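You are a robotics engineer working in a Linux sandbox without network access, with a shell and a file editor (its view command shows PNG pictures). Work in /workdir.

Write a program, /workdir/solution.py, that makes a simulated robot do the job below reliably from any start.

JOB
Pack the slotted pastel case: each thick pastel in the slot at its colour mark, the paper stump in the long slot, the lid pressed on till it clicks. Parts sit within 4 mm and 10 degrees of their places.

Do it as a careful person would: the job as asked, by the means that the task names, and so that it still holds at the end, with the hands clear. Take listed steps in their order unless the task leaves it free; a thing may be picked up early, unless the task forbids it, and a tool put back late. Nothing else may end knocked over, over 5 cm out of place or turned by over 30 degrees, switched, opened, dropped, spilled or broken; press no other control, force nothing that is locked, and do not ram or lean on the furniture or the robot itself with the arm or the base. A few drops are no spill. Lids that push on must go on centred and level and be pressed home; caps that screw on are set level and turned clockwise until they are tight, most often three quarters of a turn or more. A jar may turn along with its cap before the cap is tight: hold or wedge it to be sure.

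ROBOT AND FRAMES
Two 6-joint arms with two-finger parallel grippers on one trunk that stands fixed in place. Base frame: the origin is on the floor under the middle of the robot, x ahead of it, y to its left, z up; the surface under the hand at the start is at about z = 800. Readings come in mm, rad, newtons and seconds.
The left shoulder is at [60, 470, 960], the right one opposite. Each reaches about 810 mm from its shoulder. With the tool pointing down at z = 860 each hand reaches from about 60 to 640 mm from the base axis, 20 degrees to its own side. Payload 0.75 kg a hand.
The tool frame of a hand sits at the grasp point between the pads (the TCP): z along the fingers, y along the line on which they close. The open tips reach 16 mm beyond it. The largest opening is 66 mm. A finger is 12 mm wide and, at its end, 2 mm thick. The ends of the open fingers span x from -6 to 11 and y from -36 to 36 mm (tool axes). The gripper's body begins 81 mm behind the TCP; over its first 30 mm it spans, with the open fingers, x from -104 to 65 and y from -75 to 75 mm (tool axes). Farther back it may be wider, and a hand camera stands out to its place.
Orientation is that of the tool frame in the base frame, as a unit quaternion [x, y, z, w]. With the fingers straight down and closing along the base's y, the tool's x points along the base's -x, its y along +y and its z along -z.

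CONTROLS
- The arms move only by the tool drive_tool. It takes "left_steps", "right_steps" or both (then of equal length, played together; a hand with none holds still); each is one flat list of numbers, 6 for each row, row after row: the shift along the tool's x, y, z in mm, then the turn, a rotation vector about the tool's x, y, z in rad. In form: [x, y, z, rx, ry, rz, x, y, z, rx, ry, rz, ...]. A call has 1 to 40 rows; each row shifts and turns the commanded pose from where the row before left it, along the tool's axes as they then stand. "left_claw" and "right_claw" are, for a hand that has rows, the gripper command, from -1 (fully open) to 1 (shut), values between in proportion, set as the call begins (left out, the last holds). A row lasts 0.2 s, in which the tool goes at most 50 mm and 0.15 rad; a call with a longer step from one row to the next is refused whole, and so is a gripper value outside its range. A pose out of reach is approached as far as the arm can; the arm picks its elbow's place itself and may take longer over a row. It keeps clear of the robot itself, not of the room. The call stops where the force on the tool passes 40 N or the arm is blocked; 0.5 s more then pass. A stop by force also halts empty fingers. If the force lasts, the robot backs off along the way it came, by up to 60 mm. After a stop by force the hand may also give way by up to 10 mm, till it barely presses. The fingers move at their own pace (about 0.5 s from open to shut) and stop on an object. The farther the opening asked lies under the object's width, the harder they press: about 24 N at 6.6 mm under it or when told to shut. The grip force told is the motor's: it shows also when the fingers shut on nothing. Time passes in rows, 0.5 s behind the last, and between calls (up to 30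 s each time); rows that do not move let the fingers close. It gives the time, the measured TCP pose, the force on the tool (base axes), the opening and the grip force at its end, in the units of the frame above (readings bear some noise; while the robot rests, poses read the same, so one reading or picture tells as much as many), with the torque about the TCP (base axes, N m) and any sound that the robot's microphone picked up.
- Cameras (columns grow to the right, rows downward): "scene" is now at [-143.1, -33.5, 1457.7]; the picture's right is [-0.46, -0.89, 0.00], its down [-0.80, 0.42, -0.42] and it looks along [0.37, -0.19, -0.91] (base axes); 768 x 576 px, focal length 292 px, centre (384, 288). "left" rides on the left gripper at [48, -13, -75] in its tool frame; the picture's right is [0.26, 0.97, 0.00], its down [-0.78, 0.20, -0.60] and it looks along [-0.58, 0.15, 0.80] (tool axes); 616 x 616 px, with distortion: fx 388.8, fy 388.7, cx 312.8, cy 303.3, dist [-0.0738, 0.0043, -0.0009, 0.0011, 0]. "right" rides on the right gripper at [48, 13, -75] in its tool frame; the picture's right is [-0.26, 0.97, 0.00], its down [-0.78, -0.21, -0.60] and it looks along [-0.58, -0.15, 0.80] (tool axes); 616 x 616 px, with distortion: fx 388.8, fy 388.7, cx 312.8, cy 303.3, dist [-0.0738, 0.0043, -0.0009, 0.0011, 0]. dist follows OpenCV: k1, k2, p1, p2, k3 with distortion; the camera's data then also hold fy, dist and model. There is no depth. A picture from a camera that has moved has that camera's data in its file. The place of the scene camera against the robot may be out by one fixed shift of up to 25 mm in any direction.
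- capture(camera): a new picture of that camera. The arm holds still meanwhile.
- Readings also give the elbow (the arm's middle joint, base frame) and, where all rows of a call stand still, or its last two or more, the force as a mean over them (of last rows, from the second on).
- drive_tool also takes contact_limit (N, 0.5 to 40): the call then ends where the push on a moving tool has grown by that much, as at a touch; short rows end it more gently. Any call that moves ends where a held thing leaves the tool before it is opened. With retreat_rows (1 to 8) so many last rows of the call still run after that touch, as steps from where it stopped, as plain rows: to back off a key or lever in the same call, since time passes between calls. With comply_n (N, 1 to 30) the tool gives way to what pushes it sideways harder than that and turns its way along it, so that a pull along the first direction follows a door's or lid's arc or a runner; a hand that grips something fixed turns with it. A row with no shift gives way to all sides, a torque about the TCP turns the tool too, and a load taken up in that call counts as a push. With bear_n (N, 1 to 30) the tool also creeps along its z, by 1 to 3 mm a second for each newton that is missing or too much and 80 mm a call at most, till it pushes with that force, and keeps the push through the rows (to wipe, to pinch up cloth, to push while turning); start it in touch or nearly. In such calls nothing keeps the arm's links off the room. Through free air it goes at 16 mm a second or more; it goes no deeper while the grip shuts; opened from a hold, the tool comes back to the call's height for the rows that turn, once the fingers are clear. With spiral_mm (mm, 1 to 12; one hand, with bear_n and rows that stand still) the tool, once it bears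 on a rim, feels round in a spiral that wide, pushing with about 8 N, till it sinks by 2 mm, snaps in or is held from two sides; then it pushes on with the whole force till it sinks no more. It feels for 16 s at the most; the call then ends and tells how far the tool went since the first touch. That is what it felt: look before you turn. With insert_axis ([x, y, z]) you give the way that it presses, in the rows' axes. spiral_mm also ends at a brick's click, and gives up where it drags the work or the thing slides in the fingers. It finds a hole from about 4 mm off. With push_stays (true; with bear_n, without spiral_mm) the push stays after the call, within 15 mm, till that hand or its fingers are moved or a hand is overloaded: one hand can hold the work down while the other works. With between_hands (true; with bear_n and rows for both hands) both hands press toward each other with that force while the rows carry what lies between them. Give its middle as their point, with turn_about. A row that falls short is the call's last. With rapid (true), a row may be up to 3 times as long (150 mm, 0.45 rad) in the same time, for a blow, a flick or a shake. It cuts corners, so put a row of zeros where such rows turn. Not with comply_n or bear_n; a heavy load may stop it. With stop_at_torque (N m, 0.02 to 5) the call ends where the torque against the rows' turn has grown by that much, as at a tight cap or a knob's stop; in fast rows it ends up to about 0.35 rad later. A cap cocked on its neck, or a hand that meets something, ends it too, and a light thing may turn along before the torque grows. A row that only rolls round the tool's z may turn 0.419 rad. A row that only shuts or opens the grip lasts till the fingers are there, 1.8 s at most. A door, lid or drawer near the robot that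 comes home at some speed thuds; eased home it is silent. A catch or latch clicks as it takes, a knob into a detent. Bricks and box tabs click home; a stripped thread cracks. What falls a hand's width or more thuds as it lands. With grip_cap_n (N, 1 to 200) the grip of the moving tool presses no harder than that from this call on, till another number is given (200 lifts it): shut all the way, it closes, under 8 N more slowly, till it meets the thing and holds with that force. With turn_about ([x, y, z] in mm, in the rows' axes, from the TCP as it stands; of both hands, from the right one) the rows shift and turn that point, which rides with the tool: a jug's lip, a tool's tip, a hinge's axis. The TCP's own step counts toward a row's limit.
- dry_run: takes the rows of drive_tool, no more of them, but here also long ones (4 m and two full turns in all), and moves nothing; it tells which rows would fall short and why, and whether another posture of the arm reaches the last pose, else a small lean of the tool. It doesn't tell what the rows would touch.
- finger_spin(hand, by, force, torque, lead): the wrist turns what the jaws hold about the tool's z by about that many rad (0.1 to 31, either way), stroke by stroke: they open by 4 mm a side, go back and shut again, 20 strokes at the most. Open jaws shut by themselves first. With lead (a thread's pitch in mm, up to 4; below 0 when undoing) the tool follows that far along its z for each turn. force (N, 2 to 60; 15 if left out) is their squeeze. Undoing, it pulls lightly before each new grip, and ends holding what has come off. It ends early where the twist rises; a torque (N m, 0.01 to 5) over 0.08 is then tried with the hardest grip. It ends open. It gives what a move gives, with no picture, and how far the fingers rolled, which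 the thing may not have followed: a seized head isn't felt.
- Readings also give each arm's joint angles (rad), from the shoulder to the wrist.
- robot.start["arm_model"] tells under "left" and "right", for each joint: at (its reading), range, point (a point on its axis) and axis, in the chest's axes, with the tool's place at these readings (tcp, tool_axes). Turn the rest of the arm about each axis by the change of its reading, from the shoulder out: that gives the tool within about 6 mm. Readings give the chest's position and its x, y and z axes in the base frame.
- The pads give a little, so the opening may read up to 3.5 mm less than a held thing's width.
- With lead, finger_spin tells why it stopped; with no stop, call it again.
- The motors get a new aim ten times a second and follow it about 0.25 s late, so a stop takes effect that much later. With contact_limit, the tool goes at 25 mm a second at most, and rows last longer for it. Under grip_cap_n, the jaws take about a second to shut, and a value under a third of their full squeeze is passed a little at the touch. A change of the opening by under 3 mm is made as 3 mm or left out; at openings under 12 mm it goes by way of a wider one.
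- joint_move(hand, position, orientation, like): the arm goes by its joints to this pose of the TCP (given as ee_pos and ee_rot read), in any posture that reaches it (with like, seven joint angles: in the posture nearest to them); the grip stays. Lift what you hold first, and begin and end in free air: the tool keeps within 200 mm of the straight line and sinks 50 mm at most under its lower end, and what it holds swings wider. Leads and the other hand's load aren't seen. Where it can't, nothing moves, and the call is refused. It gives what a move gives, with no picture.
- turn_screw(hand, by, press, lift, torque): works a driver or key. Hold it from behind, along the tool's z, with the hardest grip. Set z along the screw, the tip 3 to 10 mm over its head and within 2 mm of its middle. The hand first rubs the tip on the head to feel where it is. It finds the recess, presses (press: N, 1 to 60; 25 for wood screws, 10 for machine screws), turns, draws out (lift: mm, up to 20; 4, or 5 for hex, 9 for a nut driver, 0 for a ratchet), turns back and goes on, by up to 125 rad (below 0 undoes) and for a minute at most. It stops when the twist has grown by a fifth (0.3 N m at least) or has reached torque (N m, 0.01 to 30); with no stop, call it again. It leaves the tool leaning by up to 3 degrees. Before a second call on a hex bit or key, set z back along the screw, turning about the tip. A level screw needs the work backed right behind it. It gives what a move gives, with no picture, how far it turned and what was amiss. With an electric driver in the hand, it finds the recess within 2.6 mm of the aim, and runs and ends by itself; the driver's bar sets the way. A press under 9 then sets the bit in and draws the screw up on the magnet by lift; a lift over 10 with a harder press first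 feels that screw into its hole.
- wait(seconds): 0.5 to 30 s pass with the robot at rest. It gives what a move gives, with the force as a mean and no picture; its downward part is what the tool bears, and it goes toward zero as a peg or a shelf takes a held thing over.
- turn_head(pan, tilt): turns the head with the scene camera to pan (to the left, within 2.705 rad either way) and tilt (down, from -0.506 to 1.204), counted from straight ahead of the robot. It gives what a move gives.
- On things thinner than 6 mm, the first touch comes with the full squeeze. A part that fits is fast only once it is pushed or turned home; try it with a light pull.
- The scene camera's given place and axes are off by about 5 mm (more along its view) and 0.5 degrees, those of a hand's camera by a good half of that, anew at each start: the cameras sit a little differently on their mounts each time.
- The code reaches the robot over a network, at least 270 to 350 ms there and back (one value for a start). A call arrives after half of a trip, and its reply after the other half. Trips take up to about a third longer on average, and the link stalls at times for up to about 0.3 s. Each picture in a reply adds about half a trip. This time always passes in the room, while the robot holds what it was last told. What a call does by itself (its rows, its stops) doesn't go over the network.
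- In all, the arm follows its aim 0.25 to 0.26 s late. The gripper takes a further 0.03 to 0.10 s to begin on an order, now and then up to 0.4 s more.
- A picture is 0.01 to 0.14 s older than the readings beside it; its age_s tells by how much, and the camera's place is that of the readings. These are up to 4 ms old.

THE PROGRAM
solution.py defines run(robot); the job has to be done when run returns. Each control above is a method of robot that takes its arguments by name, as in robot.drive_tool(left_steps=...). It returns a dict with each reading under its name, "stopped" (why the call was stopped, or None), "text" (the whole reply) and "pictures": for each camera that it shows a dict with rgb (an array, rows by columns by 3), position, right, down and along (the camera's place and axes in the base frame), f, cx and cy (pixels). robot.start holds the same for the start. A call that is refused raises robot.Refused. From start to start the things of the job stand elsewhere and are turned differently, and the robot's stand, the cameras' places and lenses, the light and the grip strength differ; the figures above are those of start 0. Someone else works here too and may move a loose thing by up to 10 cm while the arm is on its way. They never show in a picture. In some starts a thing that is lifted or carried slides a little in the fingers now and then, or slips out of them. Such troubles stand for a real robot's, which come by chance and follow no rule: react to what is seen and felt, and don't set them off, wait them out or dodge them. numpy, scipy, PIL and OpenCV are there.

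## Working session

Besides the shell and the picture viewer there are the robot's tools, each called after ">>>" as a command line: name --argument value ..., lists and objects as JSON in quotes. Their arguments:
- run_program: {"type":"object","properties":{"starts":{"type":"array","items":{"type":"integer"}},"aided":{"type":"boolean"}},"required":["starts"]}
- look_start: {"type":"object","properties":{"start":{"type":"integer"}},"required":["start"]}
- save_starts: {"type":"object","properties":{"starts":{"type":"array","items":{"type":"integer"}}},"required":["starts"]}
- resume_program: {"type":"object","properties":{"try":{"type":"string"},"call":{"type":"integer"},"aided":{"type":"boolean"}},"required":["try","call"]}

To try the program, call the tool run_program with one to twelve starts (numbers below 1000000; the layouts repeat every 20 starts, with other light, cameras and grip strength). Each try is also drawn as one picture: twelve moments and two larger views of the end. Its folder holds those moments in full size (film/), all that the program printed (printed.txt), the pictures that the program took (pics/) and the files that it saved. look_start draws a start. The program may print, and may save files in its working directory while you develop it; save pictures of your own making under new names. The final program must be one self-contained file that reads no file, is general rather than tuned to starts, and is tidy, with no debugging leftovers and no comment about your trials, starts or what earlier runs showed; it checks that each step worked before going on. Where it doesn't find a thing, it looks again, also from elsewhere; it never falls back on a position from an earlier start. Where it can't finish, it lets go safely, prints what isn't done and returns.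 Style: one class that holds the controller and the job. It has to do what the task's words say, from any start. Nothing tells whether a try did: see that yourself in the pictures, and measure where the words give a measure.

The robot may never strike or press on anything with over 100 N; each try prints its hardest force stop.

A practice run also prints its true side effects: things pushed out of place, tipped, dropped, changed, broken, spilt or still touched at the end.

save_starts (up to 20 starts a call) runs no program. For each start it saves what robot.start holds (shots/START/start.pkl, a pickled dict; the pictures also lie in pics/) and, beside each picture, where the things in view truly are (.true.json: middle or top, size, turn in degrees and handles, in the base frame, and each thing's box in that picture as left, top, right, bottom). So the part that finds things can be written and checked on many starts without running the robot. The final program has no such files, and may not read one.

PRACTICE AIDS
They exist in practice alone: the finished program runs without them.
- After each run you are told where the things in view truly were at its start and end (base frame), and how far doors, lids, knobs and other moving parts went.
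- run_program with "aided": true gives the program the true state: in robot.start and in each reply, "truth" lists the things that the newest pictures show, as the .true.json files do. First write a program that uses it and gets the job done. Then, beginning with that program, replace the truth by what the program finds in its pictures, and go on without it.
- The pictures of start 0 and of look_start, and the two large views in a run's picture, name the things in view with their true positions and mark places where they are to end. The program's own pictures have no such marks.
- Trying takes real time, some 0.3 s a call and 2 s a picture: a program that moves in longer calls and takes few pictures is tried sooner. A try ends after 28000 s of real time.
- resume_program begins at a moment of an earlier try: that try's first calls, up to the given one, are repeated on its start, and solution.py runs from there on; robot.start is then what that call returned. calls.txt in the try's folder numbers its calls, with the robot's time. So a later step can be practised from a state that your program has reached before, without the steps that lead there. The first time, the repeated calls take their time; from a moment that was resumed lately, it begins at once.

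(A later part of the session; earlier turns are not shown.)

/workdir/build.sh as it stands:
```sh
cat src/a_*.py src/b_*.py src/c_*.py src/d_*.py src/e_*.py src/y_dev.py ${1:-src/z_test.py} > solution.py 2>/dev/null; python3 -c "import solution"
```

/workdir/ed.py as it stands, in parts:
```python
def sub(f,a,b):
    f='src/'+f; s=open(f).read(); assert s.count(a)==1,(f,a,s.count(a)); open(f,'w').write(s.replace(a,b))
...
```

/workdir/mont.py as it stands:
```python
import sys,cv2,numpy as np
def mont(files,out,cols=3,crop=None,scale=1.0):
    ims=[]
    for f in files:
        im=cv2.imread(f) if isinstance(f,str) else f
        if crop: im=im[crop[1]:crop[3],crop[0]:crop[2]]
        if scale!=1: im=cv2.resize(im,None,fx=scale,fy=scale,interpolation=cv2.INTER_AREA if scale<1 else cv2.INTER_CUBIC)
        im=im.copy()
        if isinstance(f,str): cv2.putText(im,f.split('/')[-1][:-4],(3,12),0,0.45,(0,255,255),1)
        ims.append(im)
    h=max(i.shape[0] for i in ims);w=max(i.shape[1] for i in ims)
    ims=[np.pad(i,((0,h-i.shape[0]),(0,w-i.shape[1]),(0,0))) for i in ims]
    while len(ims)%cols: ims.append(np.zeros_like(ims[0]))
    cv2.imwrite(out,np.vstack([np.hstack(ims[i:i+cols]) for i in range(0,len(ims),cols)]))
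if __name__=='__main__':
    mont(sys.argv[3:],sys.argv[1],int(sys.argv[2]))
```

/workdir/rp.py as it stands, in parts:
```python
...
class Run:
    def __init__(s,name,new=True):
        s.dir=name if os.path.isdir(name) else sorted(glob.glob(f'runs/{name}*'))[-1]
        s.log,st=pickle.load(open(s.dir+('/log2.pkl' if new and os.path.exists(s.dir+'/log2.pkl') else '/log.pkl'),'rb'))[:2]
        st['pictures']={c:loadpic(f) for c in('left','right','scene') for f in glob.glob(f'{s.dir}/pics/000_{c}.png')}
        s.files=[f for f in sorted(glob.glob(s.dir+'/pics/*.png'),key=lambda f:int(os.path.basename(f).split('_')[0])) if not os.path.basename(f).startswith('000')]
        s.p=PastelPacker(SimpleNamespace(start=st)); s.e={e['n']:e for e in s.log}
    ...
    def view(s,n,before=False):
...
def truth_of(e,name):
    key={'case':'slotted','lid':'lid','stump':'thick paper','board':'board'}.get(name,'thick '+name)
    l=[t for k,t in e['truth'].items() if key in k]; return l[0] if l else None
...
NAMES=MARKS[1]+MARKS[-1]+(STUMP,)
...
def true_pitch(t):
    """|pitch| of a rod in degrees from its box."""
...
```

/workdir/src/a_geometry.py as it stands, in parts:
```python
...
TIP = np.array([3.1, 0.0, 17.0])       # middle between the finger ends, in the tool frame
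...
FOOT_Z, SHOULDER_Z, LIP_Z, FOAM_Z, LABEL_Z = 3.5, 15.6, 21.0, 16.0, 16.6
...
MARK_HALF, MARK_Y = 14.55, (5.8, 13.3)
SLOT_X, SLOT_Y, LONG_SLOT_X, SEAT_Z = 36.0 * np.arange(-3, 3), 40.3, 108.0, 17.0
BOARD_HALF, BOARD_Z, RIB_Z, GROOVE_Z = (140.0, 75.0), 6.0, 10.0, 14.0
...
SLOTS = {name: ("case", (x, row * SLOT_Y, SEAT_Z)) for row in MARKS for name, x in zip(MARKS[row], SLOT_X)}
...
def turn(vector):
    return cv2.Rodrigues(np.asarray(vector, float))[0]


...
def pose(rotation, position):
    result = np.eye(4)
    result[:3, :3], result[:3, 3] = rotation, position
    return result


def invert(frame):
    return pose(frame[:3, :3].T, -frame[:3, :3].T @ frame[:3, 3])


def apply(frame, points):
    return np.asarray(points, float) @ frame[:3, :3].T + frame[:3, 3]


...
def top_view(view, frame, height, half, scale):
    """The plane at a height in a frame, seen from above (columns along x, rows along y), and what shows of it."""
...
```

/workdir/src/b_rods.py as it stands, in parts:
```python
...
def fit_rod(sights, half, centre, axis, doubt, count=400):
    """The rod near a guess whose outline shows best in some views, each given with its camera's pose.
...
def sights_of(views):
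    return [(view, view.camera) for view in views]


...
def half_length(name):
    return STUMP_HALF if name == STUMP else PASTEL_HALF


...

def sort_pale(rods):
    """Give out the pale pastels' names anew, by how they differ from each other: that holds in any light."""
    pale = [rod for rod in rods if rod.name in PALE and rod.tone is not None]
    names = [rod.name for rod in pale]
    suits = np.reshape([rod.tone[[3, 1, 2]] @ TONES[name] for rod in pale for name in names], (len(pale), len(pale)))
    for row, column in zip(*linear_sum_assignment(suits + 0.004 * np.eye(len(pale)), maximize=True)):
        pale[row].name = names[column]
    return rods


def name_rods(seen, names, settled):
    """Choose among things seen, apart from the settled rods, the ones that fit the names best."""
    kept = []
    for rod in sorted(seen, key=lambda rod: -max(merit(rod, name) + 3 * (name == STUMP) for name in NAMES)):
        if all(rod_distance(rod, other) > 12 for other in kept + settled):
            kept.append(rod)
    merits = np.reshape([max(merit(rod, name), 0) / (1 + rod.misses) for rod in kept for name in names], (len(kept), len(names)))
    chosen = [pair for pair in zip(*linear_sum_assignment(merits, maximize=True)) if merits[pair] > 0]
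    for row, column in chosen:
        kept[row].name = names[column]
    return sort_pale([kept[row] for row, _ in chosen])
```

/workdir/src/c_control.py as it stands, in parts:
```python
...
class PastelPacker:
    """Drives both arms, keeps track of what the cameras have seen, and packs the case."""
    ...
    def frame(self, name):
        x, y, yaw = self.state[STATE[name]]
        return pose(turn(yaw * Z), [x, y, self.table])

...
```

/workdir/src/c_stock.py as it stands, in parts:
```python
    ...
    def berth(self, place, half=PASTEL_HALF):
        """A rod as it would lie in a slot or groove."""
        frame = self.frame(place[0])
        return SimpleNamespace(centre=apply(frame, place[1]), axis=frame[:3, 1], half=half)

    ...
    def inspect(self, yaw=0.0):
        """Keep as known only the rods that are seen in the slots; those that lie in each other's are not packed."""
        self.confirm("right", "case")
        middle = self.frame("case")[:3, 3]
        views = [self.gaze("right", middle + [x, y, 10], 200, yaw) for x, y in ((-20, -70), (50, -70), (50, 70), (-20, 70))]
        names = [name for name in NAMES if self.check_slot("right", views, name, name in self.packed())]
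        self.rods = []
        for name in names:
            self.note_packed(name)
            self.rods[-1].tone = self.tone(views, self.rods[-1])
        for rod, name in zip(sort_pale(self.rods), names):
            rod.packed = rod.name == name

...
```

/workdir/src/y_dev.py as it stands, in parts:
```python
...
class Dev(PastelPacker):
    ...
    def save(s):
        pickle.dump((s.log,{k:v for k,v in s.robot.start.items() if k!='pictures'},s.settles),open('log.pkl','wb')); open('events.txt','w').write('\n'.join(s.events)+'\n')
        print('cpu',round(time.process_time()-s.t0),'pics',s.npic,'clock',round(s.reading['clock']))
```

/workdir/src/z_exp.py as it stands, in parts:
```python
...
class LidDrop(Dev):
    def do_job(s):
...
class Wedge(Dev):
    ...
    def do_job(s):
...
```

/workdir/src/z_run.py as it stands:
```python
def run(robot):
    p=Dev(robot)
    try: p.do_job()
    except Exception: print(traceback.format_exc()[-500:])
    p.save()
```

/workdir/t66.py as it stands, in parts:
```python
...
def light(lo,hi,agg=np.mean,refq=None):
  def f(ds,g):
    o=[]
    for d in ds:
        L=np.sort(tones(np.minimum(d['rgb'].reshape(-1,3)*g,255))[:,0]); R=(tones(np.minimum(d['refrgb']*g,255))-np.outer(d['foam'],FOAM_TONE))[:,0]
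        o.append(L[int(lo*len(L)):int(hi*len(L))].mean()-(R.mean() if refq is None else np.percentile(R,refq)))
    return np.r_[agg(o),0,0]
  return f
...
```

```bash
cd /workdir && cat ed.py && python3 - <<'EOF'
from ed import *
sub('b_rods.py','''def sort_pale(rods):
    """Give out the pale pastels' names anew, by how they differ from each other: that holds in any light."""''','''def sort_pale(rods, loyalty):
    """Give out the pale pastels' names anew, by how they differ from each other, which depends little on the light.

    The loyalty is what it counts for a rod to keep its name.
    """''')
sub('b_rods.py','suits + 0.004 * np.eye(len(pale))','suits + loyalty * np.eye(len(pale))')
sub('b_rods.py','return sort_pale([kept[row] for row, _ in chosen])','return sort_pale([kept[row] for row, _ in chosen], loyalty=0.004)')
sub('c_stock.py','zip(sort_pale(self.rods), names)','zip(sort_pale(self.rods, loyalty=0.025), names)')
EOF
cat > src/z_final.py <<'EOF'


def run(robot):
    PastelPacker(robot).do_job()
EOF
cat > final.sh <<'EOF'
cat src/a_*.py src/b_*.py src/c_*.py src/d_*.py src/e_*.py src/z_final.py > ${1:-solution.py}
EOF
chmod +x final.sh; ./final.sh final.py; awk 'length>120{print FILENAME":"FNR": "length}' src/[a-e]_*.py; python3 -m pyflakes final.py 2>&1 | head; python3 - <<'EOF'
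import ast,re,collections
s=open('/workdir/final.py').read(); t=ast.parse(s)
names=set()
for n in ast.walk(t):
    if isinstance(n,ast.FunctionDef): names.add(n.name)
for n in t.body:
    if isinstance(n,ast.Assign):
        for x in ast.walk(n.targets[0]):
            if isinstance(x,ast.Name): names.add(x.id)
print([n for n in names if len(re.findall(r'\b'+n+r'\b',s))<2])
print(len(s.splitlines()))
EOF
```

```text
def sub(f,a,b):
    f='src/'+f; s=open(f).read(); assert s.count(a)==1,(f,a,s.count(a)); open(f,'w').write(s.replace(a,b))
def between(f,a,b,new):
    f='src/'+f; s=open(f).read(); i=s.index(a); j=s.index(b,i) if b else len(s); open(f,'w').write(s[:i]+new+s[j:])
src/a_geometry.py:270: 123
src/a_geometry.py:375: 125
src/a_geometry.py:376: 122
src/a_geometry.py:386: 125
src/a_geometry.py:479: 121
src/a_geometry.py:490: 124
src/b_rods.py:43: 121
src/b_rods.py:56: 124
src/b_rods.py:125: 148
src/b_rods.py:153: 123
src/b_rods.py:193: 123
src/b_rods.py:241: 123
src/b_rods.py:263: 129
src/c_control.py:193: 131
src/c_control.py:272: 123
src/c_control.py:284: 122
src/c_control.py:312: 127
src/c_stock.py:44: 131
src/c_stock.py:55: 123
src/c_stock.py:143: 124
src/c_stock.py:157: 123
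src/d_rods.py:37: 121
src/d_rods.py:114: 121
src/d_rods.py:150: 129
src/d_rods.py:165: 123
src/d_rods.py:266: 130
src/d_rods.py:267: 139
src/d_rods.py:270: 128
src/e_job.py:102: 123
python3.13: No module named pyflakes
['__init__']
1842
```

```bash
cd /workdir && cat t51.py && timeout 300 python3 t51.py runs/014_* | cut -c1-260
```

```text
from rp import *
import sys
for name in sys.argv[1:]:
    try: r=Run(name)
    except Exception as e: print(name,'--'); continue
    es=[e for e in r.log if e['truth'] and len([x for x in e['rods'] if x.get('packed')])>=12 or (e['truth'] and e['tag'] and e['tag'][0]=='inspect')]
    if not es: print(name,'no truth'); continue
    e=es[-1]; b=truth_of(e,'case'); yaw=np.radians(b['yaw'])
    if np.cos(yaw-e['state'][26])<0: yaw+=np.pi
    M=invert(pose(turn(yaw*Z),[*b['centre'][:2],800]))
    print(name,' '.join(f"{n[:2]}{(apply(M,truth_of(e,n)['centre'])-SLOTS[n][1])[1]:+.1f}/{truth_of(e,n)['centre'][2]-817:.0f}" for n in NAMES))
    print('   ',truth_of(e,STUMP))
runs/014_start141 wh-3.7/0 gr+2.7/0 te-3.5/0 bl-2.1/0 pu+1.3/0 bl+0.6/0 cr-4.7/0 ye-0.3/0 pi-1.2/0 or+2.2/0 re-2.6/0 br-2.6/1 st-2.4/0
    {'name': 'thick paper stump', 'centre': [440.0, -249.0, 817.0], 'size': [128.0, 16.0, 16.0], 'yaw': 6.0, 'tilt': 45, 'foot_top_z': [805.0, 828.0]}
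runs/014_start149 wh+0.1/1 gr-3.9/0 te-4.0/0 bl-3.1/0 pu+1.8/0 bl+0.4/0 cr+0.6/0 ye+0.5/0 pi+2.3/0 or+1.1/0 re+0.3/1 br+2.0/1 st+0.7/0
    {'name': 'thick paper stump', 'centre': [529.0, -216.0, 817.0], 'size': [128.0, 16.0, 16.0], 'yaw': -2.0, 'tilt': 135, 'foot_top_z': [805.0, 828.0]}
runs/014_start156 wh-1.0/0 gr+1.0/0 te-0.7/0 bl-0.9/0 pu+0.5/0 bl-1.8/1 cr+1.4/0 ye-2.3/0 pi+0.3/0 or+2.8/0 re+2.5/1 br-1.5/1 st+0.9/0
    {'name': 'thick paper stump', 'centre': [548.0, -151.0, 817.0], 'size': [128.0, 16.0, 16.0], 'yaw': 6.0, 'tilt': 135, 'foot_top_z': [805.0, 828.0]}
runs/014_start162 wh-0.9/0 gr+91.1/-3 te+0.8/0 bl+1.1/0 pu-137.2/-3 bl-127.3/-9 cr-104.3/-3 ye-115.4/-3 pi+35.4/-9 or-179.3/-3 re-157.8/-3 br-123.6/-3 st-200.4/-3
    {'name': 'thick paper stump', 'centre': [328.0, 293.0, 814.0], 'size': [128.0, 16.0, 16.0], 'yaw': 8.0, 'tilt': 15, 'foot_top_z': [804.0, 824.0]}
runs/014_start163 wh+2.0/0 gr+3.1/0 te-1.0/0 bl+1.9/0 pu-0.2/0 bl+1.5/0 cr+3.6/0 ye+0.5/0 pi+1.5/0 or-2.7/0 re-0.9/0 br-2.1/0 st+0.7/0
    {'name': 'thick paper stump', 'centre': [486.0, -241.0, 817.0], 'size': [128.0, 16.0, 16.0], 'yaw': -3.0, 'tilt': 135, 'foot_top_z': [805.0, 828.0]}
runs/014_start167 wh+2.5/0 gr-0.7/0 te-2.0/0 bl-3.3/0 pu+1.4/0 bl+1.2/1 cr-1.0/0 ye+1.8/0 pi-1.5/0 or+1.2/0 re+1.1/0 br+1.7/1 st+0.2/0
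    {'name': 'thick paper stump', 'centre': [447.0, -159.0, 817.0], 'size': [128.0, 16.0, 16.0], 'yaw': 2.0, 'tilt': 105, 'foot_top_z': [807.0, 827.0]}
runs/014_start168 wh+1.5/0 gr-0.8/0 te+0.0/0 bl-4.3/0 pu+0.6/0 bl+0.2/0 cr+1.1/0 ye+0.8/0 pi-1.5/0 or+0.3/0 re+1.0/1 br+0.8/1 st+1.2/0
    {'name': 'thick paper stump', 'centre': [332.0, -191.0, 817.0], 'size': [128.0, 16.0, 16.0], 'yaw': 2.0, 'tilt': 135, 'foot_top_z': [805.0, 828.0]}
runs/014_start170 wh-1.3/0 gr-0.9/0 te+1.3/0 bl+1.0/0 pu-0.1/0 bl+0.6/0 cr-0.1/0 ye+0.7/0 pi-1.7/0 or-3.1/0 re+0.6/0 br+2.7/1 st+0.1/0
    {'name': 'thick paper stump', 'centre': [425.0, -245.0, 817.0], 'size': [128.0, 16.0, 16.0], 'yaw': -6.0, 'tilt': 135, 'foot_top_z': [805.0, 828.0]}
runs/014_start172 wh+1.6/0 gr-3.5/0 te+1.9/0 bl+2.9/0 pu+0.5/0 bl-0.5/0 cr+0.9/0 ye-3.3/0 pi-0.6/0 or-1.8/0 re+1.0/1 br-0.4/1 st-0.7/0
    {'name': 'thick paper stump', 'centre': [414.0, 1.0, 817.0], 'size': [128.0, 16.0, 16.0], 'yaw': -6.0, 'tilt': 15, 'foot_top_z': [807.0, 827.0]}
runs/014_start174 wh+1.3/0 gr-0.2/0 te+1.2/0 bl-0.2/0 pu-2.6/0 bl-1.0/0 cr+0.6/0 ye+2.1/0 pi-1.3/0 or-1.9/1 re-2.1/0 br-2.0/1 st+2.6/0
    {'name': 'thick paper stump', 'centre': [492.0, -86.0, 817.0], 'size': [128.0, 16.0, 16.0], 'yaw': -4.0, 'tilt': 135, 'foot_top_z': [805.0, 828.0]}
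```

```bash
cd /workdir && cat > t79.py <<'EOF'
from rp import *
import sys
allv=[]
for name in sys.argv[1:]:
    try: r=Run(name)
    except Exception as e: continue
    es=[e for e in r.log if e['truth'] and len([x for x in e['rods'] if x.get('packed')])>=13]
    if not es: continue
    e=es[-1]; b=truth_of(e,'case'); yaw=np.radians(b['yaw'])
    if np.cos(yaw-e['state'][26])<0: yaw+=np.pi
    M=invert(pose(turn(yaw*Z),[*b['centre'][:2],800]))
    d=np.array([apply(M,truth_of(e,n)['centre'])-SLOTS[n][1] for n in NAMES])
    ang=np.array([(truth_of(e,n)['yaw']-b['yaw'])%180-90 for n in NAMES])
    if abs(d).max()>9: continue
    allv.append(d); print(name[5:],'across',d[:,0].round(1),'ang',abs(ang).max())
a=np.array(allv); print(a.shape, 'std',a.reshape(-1,3).std(0),'mean rows',a[:,:6,1].mean(),a[:,6:12,1].mean(),a[:,12,1].mean())
print(np.histogram(a[:,:12,1],np.arange(-5,5.1,.5))[0]); print(np.histogram(a[:,:12,0],np.arange(-5,5.1,.5))[0])
print(truth_of(e,'case'),truth_of(e,'red'))
EOF
timeout 500 python3 t79.py runs/0{09,12,13,14}_* | cut -c1-200; ls shots | head -3; ls shots/0 shots/0/pics 2>/dev/null | head -20
```

```text
012_start124 across [-1.9  0.9  0.1  0.3 -2.  -1.3 -1.1 -0.6 -0.1  2.6  2.   0.1 -0.8] ang 7.0
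012_start125 across [-2.5 -2.4  1.8 -0.9  1.2 -1.8 -0.4  1.9  1.3 -1.9 -1.9  0.3 -0.6] ang 4.0
012_start134 across [ 0.  -2.1  2.   1.6 -2.9  0.3 -1.9 -0.1  0.8 -0.3 -3.1  0.5  1.5] ang 5.0
012_start137 across [-0.9  0.1  0.  -1.5  1.1 -2.9 -0.4  0.1  2.1 -0.9  1.2  0.2 -1.1] ang 8.0
013_start148 across [-0.6 -1.5  1.3  1.4  1.4 -1.6  0.5  0.6 -1.3 -1.4 -0.3  0.7 -0.9] ang 3.0
013_start149 across [ 2.7  0.8  1.9 -0.1 -2.   0.9 -1.1 -2.1  3.1  0.3  3.  -0.9 -0.9] ang 4.0
013_start150 across [ 1.3  0.  -2.4 -3.  -0.9 -0.7  1.9  2.1 -2.   0.2  1.2 -2.4 -1.3] ang 4.0
013_start153 across [-2.4 -0.3 -2.2 -0.1 -2.1 -0.1 -0.9 -2.1 -1.8 -3.  -1.9  0.2  0.1] ang 5.0
013_start155 across [-0.2  0.7 -1.4  0.5 -2.3  0.5  1.1 -1.  -0.4  0.8  0.2 -0.2 -1.8] ang 5.0
013_start158 across [-2.1 -0.  -0.1  0.1 -2.9 -0.8  0.7  0.8 -2.2 -2.1  0.1  0.1 -0.7] ang 4.0
013_start159 across [ 1.1 -0.6  2.4 -1.6 -0.4 -1.4  0.7 -1.6  1.4  1.4 -0.4  0.7 -1.6] ang 5.0
014_start141 across [-0.8 -1.9  1.7 -0.  -1.5 -2.3  0.7 -0.6  0.5 -1.  -1.3  0.9  1.3] ang 3.0
014_start149 across [ 0.7  2.   3.1  3.1  2.9 -2.  -0.1  1.  -1.1 -2.   3.1  0.1  1.1] ang 6.0
014_start156 across [ 1.  -1.5  0.6 -1.2  1.2  0.2 -1.6  0.3  0.9  1.4  0.7 -2.6 -0.1] ang 5.0
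014_start163 across [-1.4  1.6  1.9  1.8  4.  -0.1 -0.2  1.   2.   0.3 -0.8 -2.7  0.1] ang 5.0
014_start167 across [-0.6 -0.7  0.3  0.3  2.5 -0.5  0.5  0.6 -0.5  2.6 -1.3  0.7  2.1] ang 7.0
014_start168 across [-0.6  0.3 -0.6  1.3 -2.6 -0.5 -0.4 -0.4  0.5 -0.4  1.7 -0.3  0.1] ang 3.0
014_start170 across [ 0.3 -2.5  1.5  0.7  2.   1.1  0.6  1.8  0.2 -1.5 -2.7  0.3 -1.4] ang 3.0
014_start172 across [ 0.   0.8 -2.6 -0.5 -2.1  0.2  0.5  1.2  1.1  1.4  1.3 -0.3 -0.3] ang 4.0
014_start174 across [ 0.8  1.  -1.   0.2  1.5  2.4 -0.5 -0.5 -0.2 -2.1  2.1 -2.9  1.1] ang 4.0
(20, 13, 3) std [1.5 2.1 0.9] mean rows -0.11848180780312513 0.3724168109454221 0.8267067408507842
[ 1  1  7  5 12 13 14 12 17 25 19 27 22 22 17 12  3  4  0  1]
[ 0  0  0  3 11 20 15 15 25 29 36 30 24 14  8  4  5  1  0  0]
{'name': 'slotted pastel case', 'centre': [487.0, -195.0, 810.0], 'size': [274.0, 151.0, 21.0], 'yaw': 86.0, 'tilt': 0, 'foot_top_z': [800.0, 821.0]} {'name': 'thick red pastel', 'centre': [532.0, -16
0
1
10
shots/0:
pics
start.pkl

shots/0/pics:
000_left.json
000_left.png
000_left.true.json
000_right.json
000_right.png
000_right.true.json
000_scene.json
000_scene.png
000_scene.true.json
```

```bash
cd /workdir && cat > t80.py <<'EOF'
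from rp import *
import sys
from scipy.optimize import minimize
rng=np.random.default_rng(0)
recs=[]
for name in sys.argv[1:]:
    try: r=Run(name)
    except Exception as e: continue
    es=[e for e in r.log if e['truth'] and len([x for x in e['rods'] if x.get('packed')])>=13]
    if not es: continue
    e=es[-1]; b=truth_of(e,'case'); yaw=np.radians(b['yaw'])
    if np.cos(yaw-e['state'][26])<0: yaw+=np.pi
    C=np.array([truth_of(e,n)['centre'][:2] for n in NAMES]); S_=np.array([SLOTS[n][1][:2] for n in NAMES])
    best=np.full(3,99.)
    g=np.array(list(product(np.linspace(-.5,.5,5),repeat=2)))
    for dx,dy,dw in product(np.linspace(-.5,.5,7),repeat=3):
        w=yaw+np.radians(dw); R=turn(w*Z)[:2,:2]
        d=((C[:,None]+g-np.add(b['centre'][:2],(dx,dy)))@R-S_[:,None])
        best=np.minimum(best,[abs(d[:12,:,0]).min(1).max(),abs(d[:12,:,1]).min(1).max(),np.linalg.norm(d,axis=2).min(1).max()])
    if best.max()>8: continue
    print(name[5:],best.round(2).tolist())
for n in NAMES: t=truth_of(e,n); print(n,t['size'],t['tilt'],t['foot_top_z'],end='; ')
EOF
timeout 500 python3 t80.py runs/0{09,12,13,14}_* | cut -c1-900; python3 -c "
import json
for t in json.load(open('/workdir/shots/0/pics/000_scene.true.json'))[:4] if isinstance(json.load(open('/workdir/shots/0/pics/000_scene.true.json')),list) else [list(json.load(open('/workdir/shots/0/pics/000_scene.true.json')).items())[0]]: print(str(t)[:500])"
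```

```text
012_start124 [1.44, 1.93, 3.23]
012_start125 [1.62, 2.26, 2.45]
012_start134 [1.96, 5.76, 5.86]
012_start137 [1.61, 5.15, 5.33]
013_start148 [1.0, 2.33, 2.37]
013_start149 [2.06, 2.04, 2.43]
013_start150 [1.7, 2.59, 2.75]
013_start153 [1.67, 1.89, 2.48]
013_start155 [0.9, 2.03, 2.03]
013_start158 [1.5, 1.52, 1.83]
013_start159 [1.44, 2.95, 3.01]
014_start141 [1.43, 3.02, 3.09]
014_start149 [2.1, 2.65, 3.59]
014_start156 [1.44, 1.9, 2.29]
014_start163 [2.54, 2.18, 2.61]
014_start167 [1.56, 2.26, 2.28]
014_start168 [1.37, 3.29, 3.29]
014_start170 [1.72, 2.01, 2.24]
014_start172 [1.16, 2.36, 2.53]
014_start174 [1.93, 1.36, 2.46]
white [47.0, 18.0, 15.0] 110 [806.0, 829.0]; grey [47.0, 18.0, 16.0] 110 [806.0, 828.0]; teal [47.0, 17.0, 16.0] 108 [807.0, 828.0]; blue [47.0, 17.0, 16.0] 0 [809.0, 825.0]; purple [46.0, 17.0, 16.0] 102 [807.0, 828.0]; black [47.0, 18.0, 16.0] 112 [806.0, 829.0]; cream [46.0, 17.0, 16.0] 105 [807.0, 828.0]; yellow [47.0, 17.0, 16.0] 104 [807.0, 828.0]; pink [47.0, 18.0, 16.0] 109 [806.0, 828.0]; orange [46.0, 18.0, 16.0] 74 [807.0, 828.0]; red [47.0, 17.0, 16.0] 102 [807.0, 828.0]; brown [47.0, 18.0, 16.0] 111 [806.0, 829.0]; stump [128.0, 16.0, 16.0] 135 [805.0, 828.0]; 
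('time_s', 0.0)
```

View /workdir/start0/pics/000_right.png

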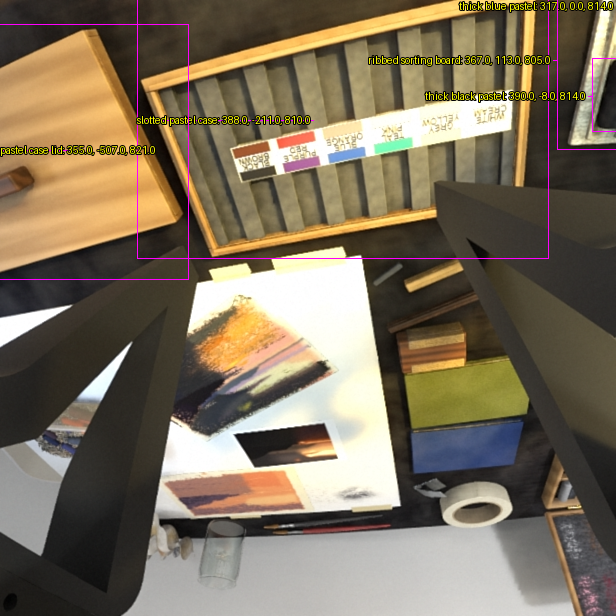

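```bash
cd /workdir && timeout 300 python3 t51.py runs/012_start134 runs/012_start137 | cut -c1-200; cat > t81.py <<'EOF'
from rp import *
import sys
for name in sys.argv[1:]:
    r=Run(name); ins=[e['n'] for e in r.log if e['tag']==('inspect',)]; print(name,ins,r.log[-1]['n'])
EOF
python3 t81.py 012_start134 012_start137; tail -12 runs/012_start134/events.txt | cut -c1-200; tail -12 runs/012_start137/events.txt | cut -c1-200
```

```text
runs/012_start134 wh-1.7/1 gr+1.6/1 te+1.4/0 bl-6.1/4 pu+2.1/0 bl+0.8/0 cr+6.6/4 ye-3.8/6 pi-1.3/0 or+2.2/0 re+0.5/1 br+6.3/5 st-3.4/0
    {'name': 'thick paper stump', 'centre': [498.0, -86.0, 817.0], 'size': [128.0, 16.0, 16.0], 'yaw': -4.0, 'tilt': 164, 'foot_top_z': [807.0, 827.0]}
runs/012_start137 wh+1.9/1 gr-2.9/1 te+0.1/0 bl+5.9/6 pu-2.8/0 bl-0.3/0 cr+6.9/4 ye-1.1/0 pi+1.2/0 or+3.8/0 re-1.9/0 br-6.1/6 st+0.9/0
    {'name': 'thick paper stump', 'centre': [358.0, -260.0, 817.0], 'size': [128.0, 16.0, 16.0], 'yaw': -7.0, 'tilt': 75, 'foot_top_z': [807.0, 827.0]}
012_start134 [183, 184, 185, 186] 186
012_start137 [179, 180, 181, 182] 182
[117 t714] off yellow (-9, 0, 0) (np.True_, np.True_) (np.True_, np.False_)
[117 t714] transfer pink case lr lift 4.8 4.7 pitch 28 0
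[117 t714] by ends pink lr lift 4.8 4.7 pitch 28 0
[133 t812] off pink (6, 0, 0) (np.True_, np.True_) (np.True_, np.True_)
[133 t812] transfer orange case lr lift 2.5 4.7 pitch 0 0
[145 t896] off orange (3.5, 0, 0) (np.True_, np.True_) (np.True_, np.True_)
[145 t896] transfer red case lr lift 2.5 4.7 pitch 0 0
[157 t977] off red (-5, 0, 0) (np.True_, np.True_) (np.True_, np.True_)
[157 t977] transfer brown case lr lift 3.4 5.6 pitch 10 10
[169 t1051] off brown (7, 0, 0) (np.True_, np.True_) (np.True_, np.False_)
[169 t1051] transfer stump case lr lift 2.5 4.7 pitch 0 0
[181 t1134] off stump (0, 4, 0) (np.True_, np.True_) (np.True_, np.True_)
[105 t644] transfer yellow case lr lift 2.5 4.7 pitch 0 0
[117 t732] off yellow (0, 4, 0) (np.True_, np.True_) (np.True_, np.True_)
[117 t732] transfer pink case lr lift 2.5 4.7 pitch 0 0
[129 t828] off pink (0, -6, 0) (np.True_, np.True_) (np.True_, np.False_)
[129 t828] transfer orange case lr lift 2.5 4.7 pitch 0 0
[141 t910] off orange (5, 0, 0) (np.True_, np.False_) (np.True_, np.False_)
[141 t910] transfer red case lr lift 2.5 4.7 pitch 0 0
[153 t993] off red (-3.5, 0, 0) (np.True_, np.True_) (np.True_, np.True_)
[153 t993] transfer brown case lr lift 2.5 4.7 pitch 0 0
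[165 t1086] off brown (-7, 0, 0) (np.True_, np.False_) (np.True_, np.False_)
[165 t1086] transfer stump case lr lift 2.5 5.3 pitch 0 0
[177 t1175] off stump (0, 9, 0) (np.True_, np.True_) (np.True_, np.True_)
```

```bash
cd /workdir && cat > t82.py <<'EOF'
from rp import *
import sys
ims=[]
for name in sys.argv[1:]:
    r=Run(name); p=r.p
    es=[e for e in r.log if 'case' in e['fits'] and e['tag'] and e['tag'][0] in('grip','seat') and e['hand']=='right'][:3]
    for e in es[-1:]:
        v=r.view(e['n']); eye=apply(invert(p.frame('case')),v.camera[:3,3]); print(name,e['n'],e['tag'],eye)
        f=p.frame('case')@pose(np.eye(3),[-72,20,0])
        rgb,seen=top_view(v,f,FOAM_Z,(70,55),0.2)
        im=np.clip(255*(rgb[::-1,:,::-1]/255)**.7,0,255).astype(np.uint8).copy()
        for x in SLOT_X[:3]:
            for d in (-10,10): X_=int((x+d+72+70)/.2); cv2.line(im,(X_,0),(X_,40),(0,255,0)); cv2.line(im,(X_,250),(X_,280),(0,255,0)); cv2.line(im,(X_,480),(X_,520),(0,255,0))
        for y in (14.1,66.5): Y_=int((75-y)/.2); cv2.line(im,(0,Y_),(60,Y_),(0,255,0)); cv2.line(im,(330,Y_),(370,Y_),(0,255,0))
        ims.append(im)
mont(ims,'pics/m.png',2)
EOF
python3 t82.py 014_start170 014_start174 014_start156 014_start167
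```

```text
014_start170 42 ('seat', 'white') [-115.1  -57.   121.3]
014_start174 45 ('seat', 'white') [-96.1  69.3 149.9]
014_start156 59 ('seat', 'teal') [-47.  -96.7  82.1]
014_start167 60 ('seat', 'teal') [-47.4 -58.5 119. ]
```

View /workdir/pics/m.png

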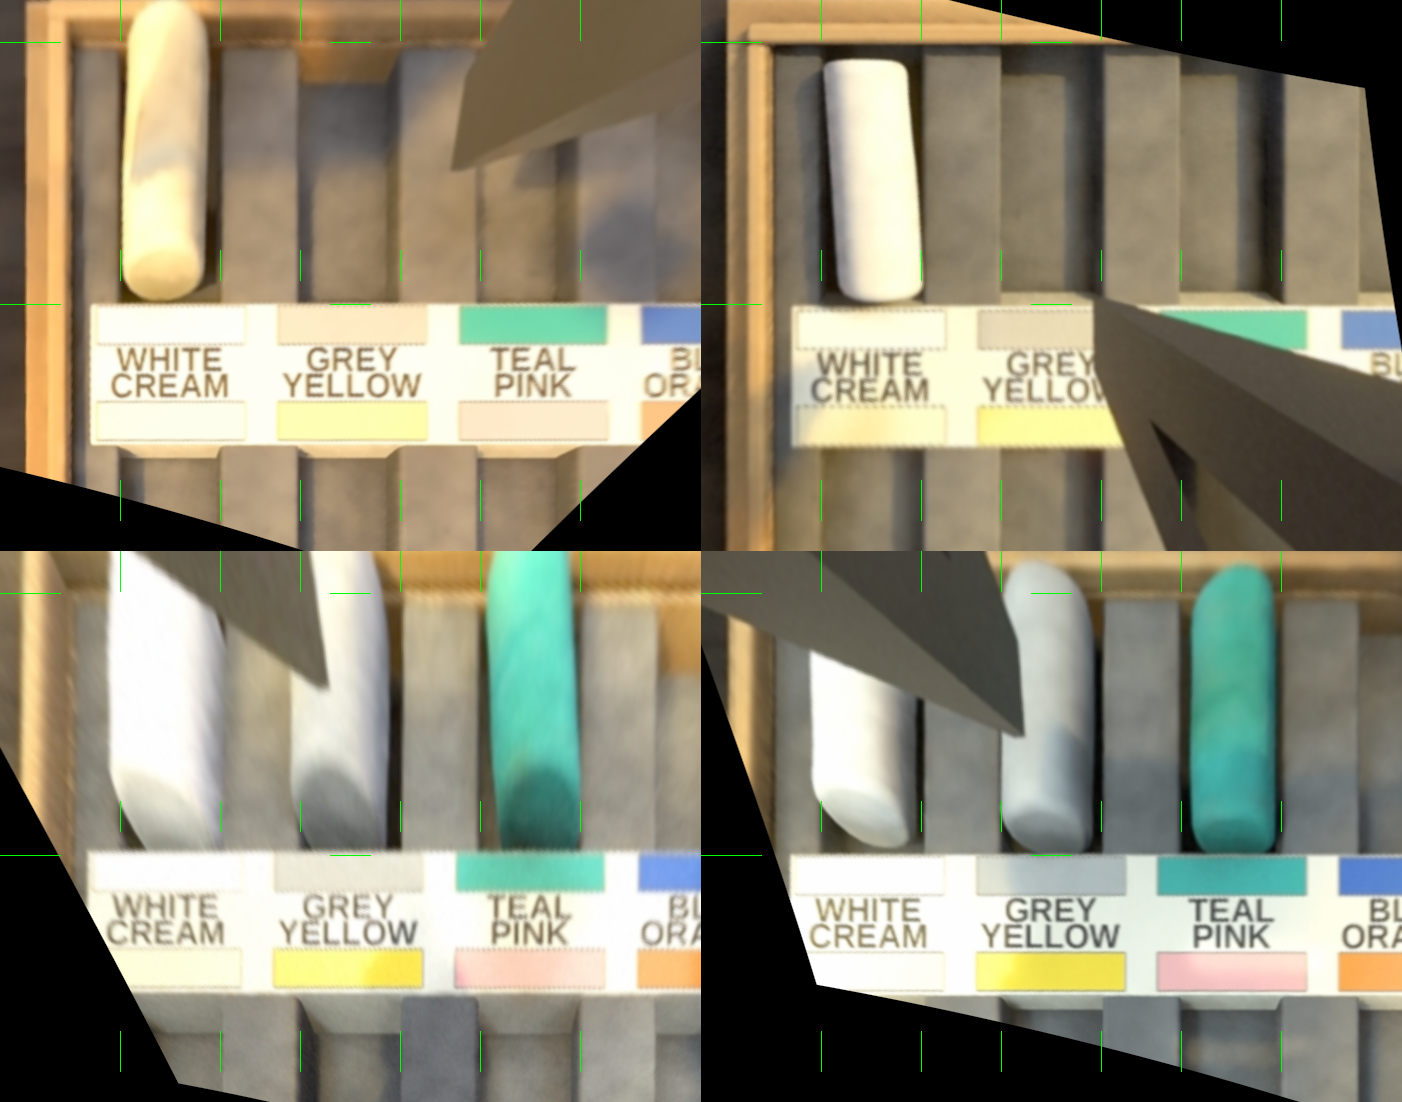

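```bash
cd /workdir && cat > t83.py <<'EOF'
from rp import *
import sys
rows=[]
for k,name in enumerate(sys.argv[1:]):
    try: log=pickle.load(open(name+'/log.pkl','rb'))[0]
    except Exception as e: continue
    for i,e in enumerate(log):
        if not(e['tag'] and e['tag'][0]=='seat' and e['truth']): continue
        n=e['tag'][1]; g=log[i-1]
        if g['tag'][0]!='grip': continue
        def case(e):
            b=truth_of(e,'case'); yaw=np.radians(b['yaw'])
            if np.cos(yaw-e['state'][26])<0: yaw+=np.pi
            return invert(pose(turn(yaw*Z),[*b['centre'][:2],800]))
        x,y,w=g['state'][24:27]; F=pose(turn(w*Z),[x,y,g['state'][33]]); sgn=np.sign(F[0,1])
        gr=g['grips'][g['hand']]
        bel=apply(invert(F),apply(g['tool'],gr['centre']))-SLOTS[n][1]
        ax=F[:3,:3].T@g['tool'][:3,:3]@gr['axis']
        tru=apply(case(g),truth_of(g,n)['centre'])-SLOTS[n][1]
        fin=apply(case(e),truth_of(e,n)['centre'])-SLOTS[n][1]
        pitch=np.degrees(np.arcsin(gr['axis'][2])); off=(TIP-gr['centre'])@gr['axis']
        rows.append((k,NAMES.index(n),sgn*(tru-bel)[1],(tru-bel)[2],sgn*fin[1],fin[0],pitch,off,tru[2]-12,sgn*SLOTS[n][1][1],true_pitch(truth_of(g,n)),fin[2]))
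a=np.array(rows); a=a[(abs(a[:,4])<8)&(abs(a[:,2])<10)]; np.save('along.npy',a); p=a[a[:,1]<12]
np.set_printoptions(precision=2)
print(len(p),'cols: meas_along meas_z final_along final_across pitch off height row tilt'); print('mean',p[:,2:].mean(0)); print('std',p[:,2:].std(0)); print('corr with final',np.corrcoef(p[:,2:].T)[2])
for k in np.unique(p[:,0]):
    q=p[p[:,0]==k]; print(sys.argv[1+int(k)][5:],len(q),'meas %.1f±%.1f final %.1f±%.1f diff %.1f±%.1f  z %.1f'%(q[:,2].mean(),q[:,2].std(),q[:,4].mean(),q[:,4].std(),(q[:,4]-q[:,2]).mean(),(q[:,4]-q[:,2]).std(),q[:,3].mean()))
EOF
timeout 500 python3 t83.py runs/0{13,14}_*
```

```text
214 cols: meas_along meas_z final_along final_across pitch off height row tilt
mean [ 0.16 -0.12  0.1  -0.    5.35  1.72  7.42  2.26  2.52  0.16]
std [ 1.05  1.21  1.78  1.52  9.16 11.32  2.84 40.24  2.24  0.37]
corr with final [ 0.28 -0.09  1.   -0.04 -0.08  0.04 -0.1  -0.07  0.02  0.1 ]
013_start141 6 meas 0.7±1.3 final 1.2±0.9 diff 0.6±0.8  z -1.7
013_start148 13 meas 0.1±0.7 final 0.8±1.8 diff 0.7±2.1  z -0.1
013_start149 11 meas 0.6±1.2 final 0.4±1.5 diff -0.2±1.8  z 0.4
013_start150 12 meas -0.6±0.9 final 0.1±2.1 diff 0.7±2.2  z -0.2
013_start153 12 meas 0.9±1.2 final 0.6±1.6 diff -0.3±1.6  z -0.5
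013_start155 12 meas -0.4±0.6 final -1.3±1.4 diff -0.9±1.2  z 0.3
013_start156 10 meas 0.2±1.2 final -0.4±1.7 diff -0.5±1.6  z -0.3
013_start158 12 meas 0.1±1.0 final -0.2±1.2 diff -0.3±1.5  z 0.8
013_start159 12 meas 0.6±0.9 final 0.5±1.8 diff -0.1±2.0  z -0.1
014_start141 11 meas -0.3±0.7 final -0.9±2.2 diff -0.6±2.0  z -1.0
014_start149 14 meas -0.2±1.1 final 0.3±2.0 diff 0.5±2.0  z 0.1
014_start156 12 meas 0.2±1.4 final 0.0±1.6 diff -0.2±1.5  z -0.2
014_start162 6 meas -0.1±0.6 final -0.1±1.4 diff -0.0±1.7  z 0.1
014_start163 11 meas 0.8±1.0 final 0.3±1.8 diff -0.5±1.6  z -0.9
014_start167 12 meas -0.1±0.9 final 0.2±1.7 diff 0.3±1.7  z 0.2
014_start168 12 meas 0.1±0.6 final -0.0±1.5 diff -0.1±1.1  z 0.1
014_start170 12 meas 0.2±1.1 final -0.0±1.4 diff -0.2±1.9  z -0.2
014_start172 12 meas 0.7±0.6 final 0.1±1.9 diff -0.5±1.8  z -0.2
014_start174 12 meas -0.3±0.9 final 0.5±1.5 diff 0.8±1.3  z 0.3
```

```bash
cd /workdir && sed -i 's/^SLOT_X, SLOT_Y, LONG_SLOT_X, SEAT_Z = 36.0 \* np.arange(-3, 3), 40.3,/SLOT_X, SLOT_Y, LONG_SLOT_X, SEAT_Z = 36.0 * np.arange(-3, 3), 40.0,/' src/a_geometry.py && grep -n "^SLOT_X" src/a_geometry.py && ./build.sh src/z_run.py && timeout 500 python3 t80.py runs/0{13,14}_* | cut -c1-60 | head -17; cat > t84.py <<'EOF'
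from rp import *
import sys
cv2.setNumThreads(1)
out=[]
for name in sys.argv[1:]:
    r=Run(name); p=r.p
    es=[e for e in r.log if e['tag']==('inspect',)][-4:]
    if not es or len([x for x in r.log[-1]['rods'] if x.get('packed')])<13 and r.log[-1]['rods']: continue
    views=[r.view(e['n']) for e in es]; e=es[-1]; F=invert(p.frame('case'))
    ds=[]
    for n in NAMES:
        b=p.berth(SLOTS[n],half_length(n)); f=fit_rod(sights_of(views),b.half,b.centre,b.axis,(2.5,2,0.3,1.5/b.half,0.3/b.half),400)
        d=apply(F,f.centre)-SLOTS[n][1]; ds.append(d[:2])
    ds=np.array(ds); out.append(ds); k=np.linalg.norm(ds,axis=1); print(name[5:],'worst',NAMES[k.argmax()],ds[k.argmax()],round(k.max(),1),flush=True)
a=np.array(out)[:,:12].reshape(-1,2); print(np.histogram(a[:,0],np.arange(-4,4.1,.5))[0],np.histogram(a[:,1],np.arange(-4,4.1,.5))[0])
EOF
OMP_NUM_THREADS=1 timeout 500 python3 t84.py runs/014_start1{41,49,56,63,67,68,70,72,74}
```

```text
38:SLOT_X, SLOT_Y, LONG_SLOT_X, SEAT_Z = 36.0 * np.arange(-3, 3), 40.0, 108.0, 17.0
013_start148 [1.0, 2.1, 2.28]
013_start149 [2.06, 2.03, 2.44]
013_start150 [1.7, 2.29, 2.64]
013_start153 [1.67, 2.09, 2.5]
013_start155 [0.9, 1.97, 2.13]
013_start158 [1.5, 1.22, 1.74]
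013_start159 [1.44, 2.85, 2.93]
014_start141 [1.43, 3.32, 3.37]
014_start149 [2.1, 2.35, 3.37]
014_start156 [1.44, 1.8, 2.3]
014_start163 [2.54, 2.38, 2.63]
014_start167 [1.56, 2.12, 2.18]
014_start168 [1.37, 2.99, 2.99]
014_start170 [1.72, 2.29, 2.38]
014_start172 [1.16, 2.59, 2.68]
014_start174 [1.93, 1.2, 2.54]
white [47.0, 18.0, 15.0] 110 [806.0, 829.0]; grey [47.0, 18.
014_start141 worst cream [-0.1 -4.5] 4.5
014_start149 worst blue [ 3.  -1.4] 3.3
014_start156 worst cream [-1.2  2.3] 2.6
014_start163 worst white [-3.7  3. ] 4.7
014_start167 worst white [-1.8  3.3] 3.7
014_start168 worst blue [ 0.8 -2.6] 2.7
014_start170 worst orange [-0.8 -5.2] 5.2
014_start172 worst teal [-2.6  2.5] 3.7
014_start174 worst orange [-1.3 -3.2] 3.5
[ 1  0  2  7 11 14  9 15 11  9  9 11  4  4  1  0] [ 0  2  5  4 10 12  6 10 12  9  8 10  6  8  2  1]
```

```bash
cd /workdir && cat > t85.py <<'EOF'
from rp import *
import sys
ims=[]
for spec in sys.argv[1:]:
    name,n=spec.split(':'); r=Run(name); p=r.p
    es=[e for e in r.log if e['tag']==('inspect',)][-4:]+[e for e in r.log if e['tag']==('seat',n)][-1:]
    got=[]
    for e in es:
        v=r.view(e['n']); eye=apply(invert(p.frame('case')),v.camera[:3,3])
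        f=p.frame('case')@pose(np.eye(3),np.multiply(SLOTS[n][1],[1,1,0]))
        rgb,seen=top_view(v,f,SEAT_Z,(22,38),0.2)
        if seen.mean()<0.7: continue
        im=np.clip(255*(rgb[::-1,:,::-1]/255)**.9,0,255).astype(np.uint8).copy()
        for y in (-25.7,25.7): Y_=int((38-y)/.2); cv2.line(im,(0,Y_),(50,Y_),(0,255,0)); cv2.line(im,(170,Y_),(220,Y_),(0,255,0))
        cv2.putText(im,f"{e['n']} {(eye-SLOTS[n][1]).round()}",(2,12),0,.4,(0,0,255)); got.append(im)
    ims+=(got+[np.zeros_like(got[0])]*3)[:3]
    e=es[3]; print(name,truth_of(e,n),truth_of(e,'case'))
mont(ims,'pics/m.png',6)
EOF
python3 t85.py 014_start141:cream 014_start170:orange 014_start163:white 014_start168:blue
```

```text
014_start141 {'name': 'thick cream pastel', 'centre': [375.0, -38.0, 817.0], 'size': [46.0, 17.0, 16.0], 'yaw': 9.0, 'tilt': 29, 'foot_top_z': [806.0, 828.0]} {'name': 'slotted pastel case', 'centre': [431.0, -140.0, 810.0], 'size': [274.0, 151.0, 21.0], 'yaw': -84.0, 'tilt': 0, 'foot_top_z': [800.0, 821.0]}
014_start170 {'name': 'thick orange pastel', 'centre': [393.0, -133.0, 817.0], 'size': [46.0, 18.0, 16.0], 'yaw': -6.0, 'tilt': 108, 'foot_top_z': [806.0, 828.0]} {'name': 'slotted pastel case', 'centre': [436.0, -139.0, 810.0], 'size': [274.0, 151.0, 21.0], 'yaw': -96.0, 'tilt': 0, 'foot_top_z': [800.0, 821.0]}
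014_start163 {'name': 'thick white pastel', 'centre': [539.0, -26.0, 817.0], 'size': [47.0, 18.0, 15.0], 'yaw': -4.0, 'tilt': 110, 'foot_top_z': [806.0, 829.0]} {'name': 'slotted pastel case', 'centre': [491.0, -133.0, 810.0], 'size': [274.0, 151.0, 21.0], 'yaw': -93.0, 'tilt': 0, 'foot_top_z': [800.0, 821.0]}
014_start168 {'name': 'thick blue pastel', 'centre': [363.0, -83.0, 817.0], 'size': [47.0, 17.0, 16.0], 'yaw': 5.0, 'tilt': 108, 'foot_top_z': [806.0, 828.0]} {'name': 'slotted pastel case', 'centre': [327.0, -83.0, 810.0], 'size': [274.0, 151.0, 21.0], 'yaw': -88.0, 'tilt': 0, 'foot_top_z': [800.0, 821.0]}
```

View /workdir/pics/m.png

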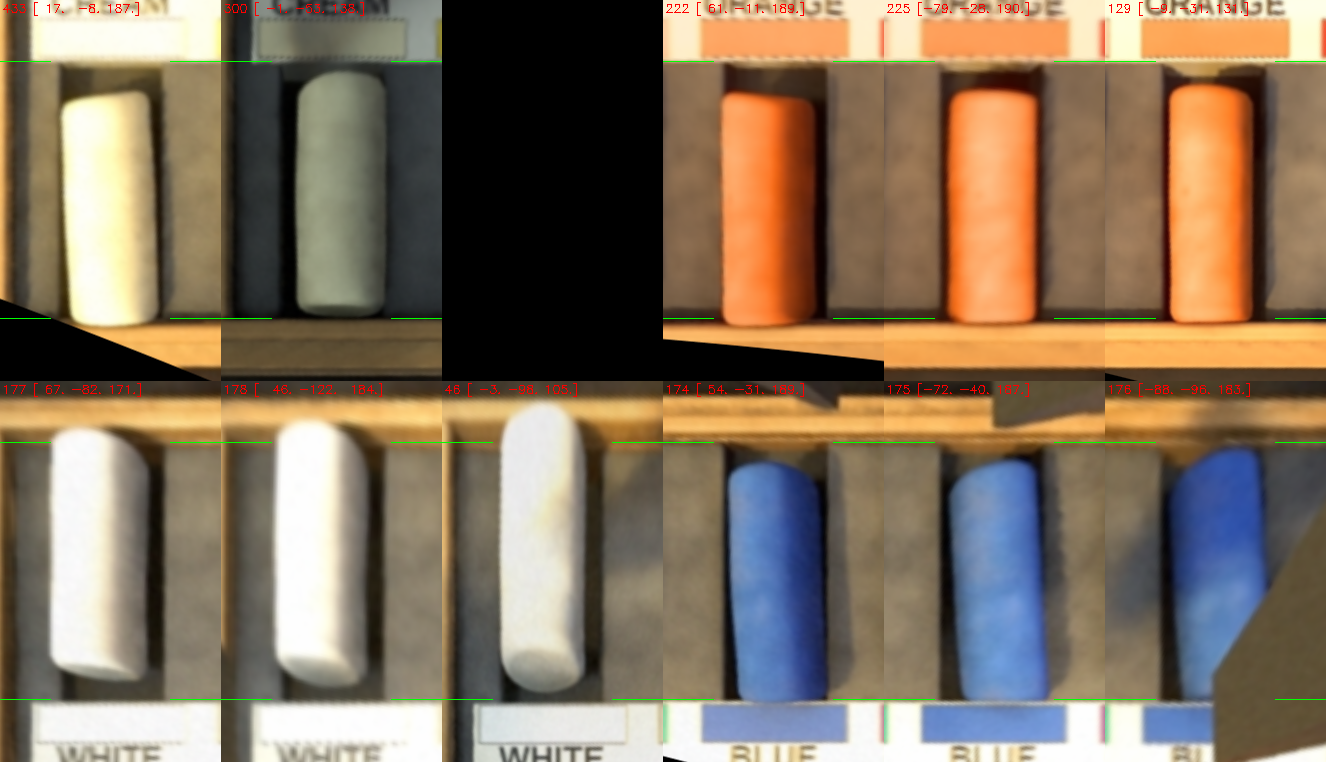

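```bash
cd /workdir && cat > t86.py <<'EOF'
from rp import *
import sys
for name in sys.argv[1:]:
    log=pickle.load(open('runs/'+name+'/log.pkl','rb'))[0]; print(name)
    for n in NAMES:
        i0=[i for i,e in enumerate(log) if e['tag']==('seat',n)]
        if not i0: continue
        last=None; s=''
        for e in log[i0[-1]:]:
            t=truth_of(e,n); b=truth_of(e,'case'); yaw=np.radians(b['yaw'])
            if np.cos(yaw-e['state'][26])<0: yaw+=np.pi
            d=apply(invert(pose(turn(yaw*Z),[*b['centre'][:2],800])),t['centre'])-SLOTS[n][1]
            key=(tuple(t['centre']),t['tilt'])
            if key!=last and len(s)<170: s+=f" {e['n']}:{d[0]:+.0f},{d[1]:+.1f},{t['tilt']}"
            last=key
        print(' ',n[:3],s)
EOF
python3 t86.py 014_start141 014_start170 014_start167
```

```text
014_start141
  whi  42:-1,-3.4,105
  gre  74:-2,+3.0,0
  tea  86:+2,-3.2,106
  blu  95:+1,-2.9,108 111:-0,-1.8,108
  pur  104:-2,+1.7,102 111:-1,+1.6,102 291:-1,+1.6,103
  bla  294:-3,+1.0,112 398:-2,+0.9,112
  cre  300:+3,-2.3,29 307:+1,-5.0,29
  yel  340:-1,-0.6,106
  pin  349:+0,-1.5,109
  ora  358:-1,+1.9,108
  bro  391:-0,-2.8,105 398:+1,-2.9,107
  stu  428:+1,-2.4,45
014_start170
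  whi  220:+0,-1.0,110
  gre  205:-3,-0.6,130 208:-3,-0.6,131
  tea  63:+2,+1.1,107 72:+1,+1.0,108 90:+1,+1.6,106
  blu  72:+1,+1.4,108 90:+1,+1.3,108
  pur  81:+2,-0.0,77 90:+2,+0.2,77
  bla  90:+1,+0.9,112 111:+1,+0.9,112 202:+1,+0.9,112
  cre  211:+1,-0.4,105
  yel  111:+3,+0.5,104
  pin  120:+1,-1.9,109
  ora  129:-0,-3.3,108
  red  138:-2,+0.4,102
  bro  147:+1,+2.5,111
  stu  159:-0,+0.2,135
014_start167
  whi  39:-1,+2.8,0
  gre  48:-1,-0.4,0
  tea  60:+0,-1.7,108
  blu  69:+0,-3.0,108
  pur  78:+2,+1.7,77
  bla  87:-1,+1.5,104
  cre  96:+0,-1.3,0
  yel  102:+1,+1.5,0
  pin  108:-0,-1.8,27
  ora  117:+3,+0.9,108
  red  126:-1,+0.8,102
  bro  135:+1,+1.4,111
  stu  147:+2,+0.2,105
```

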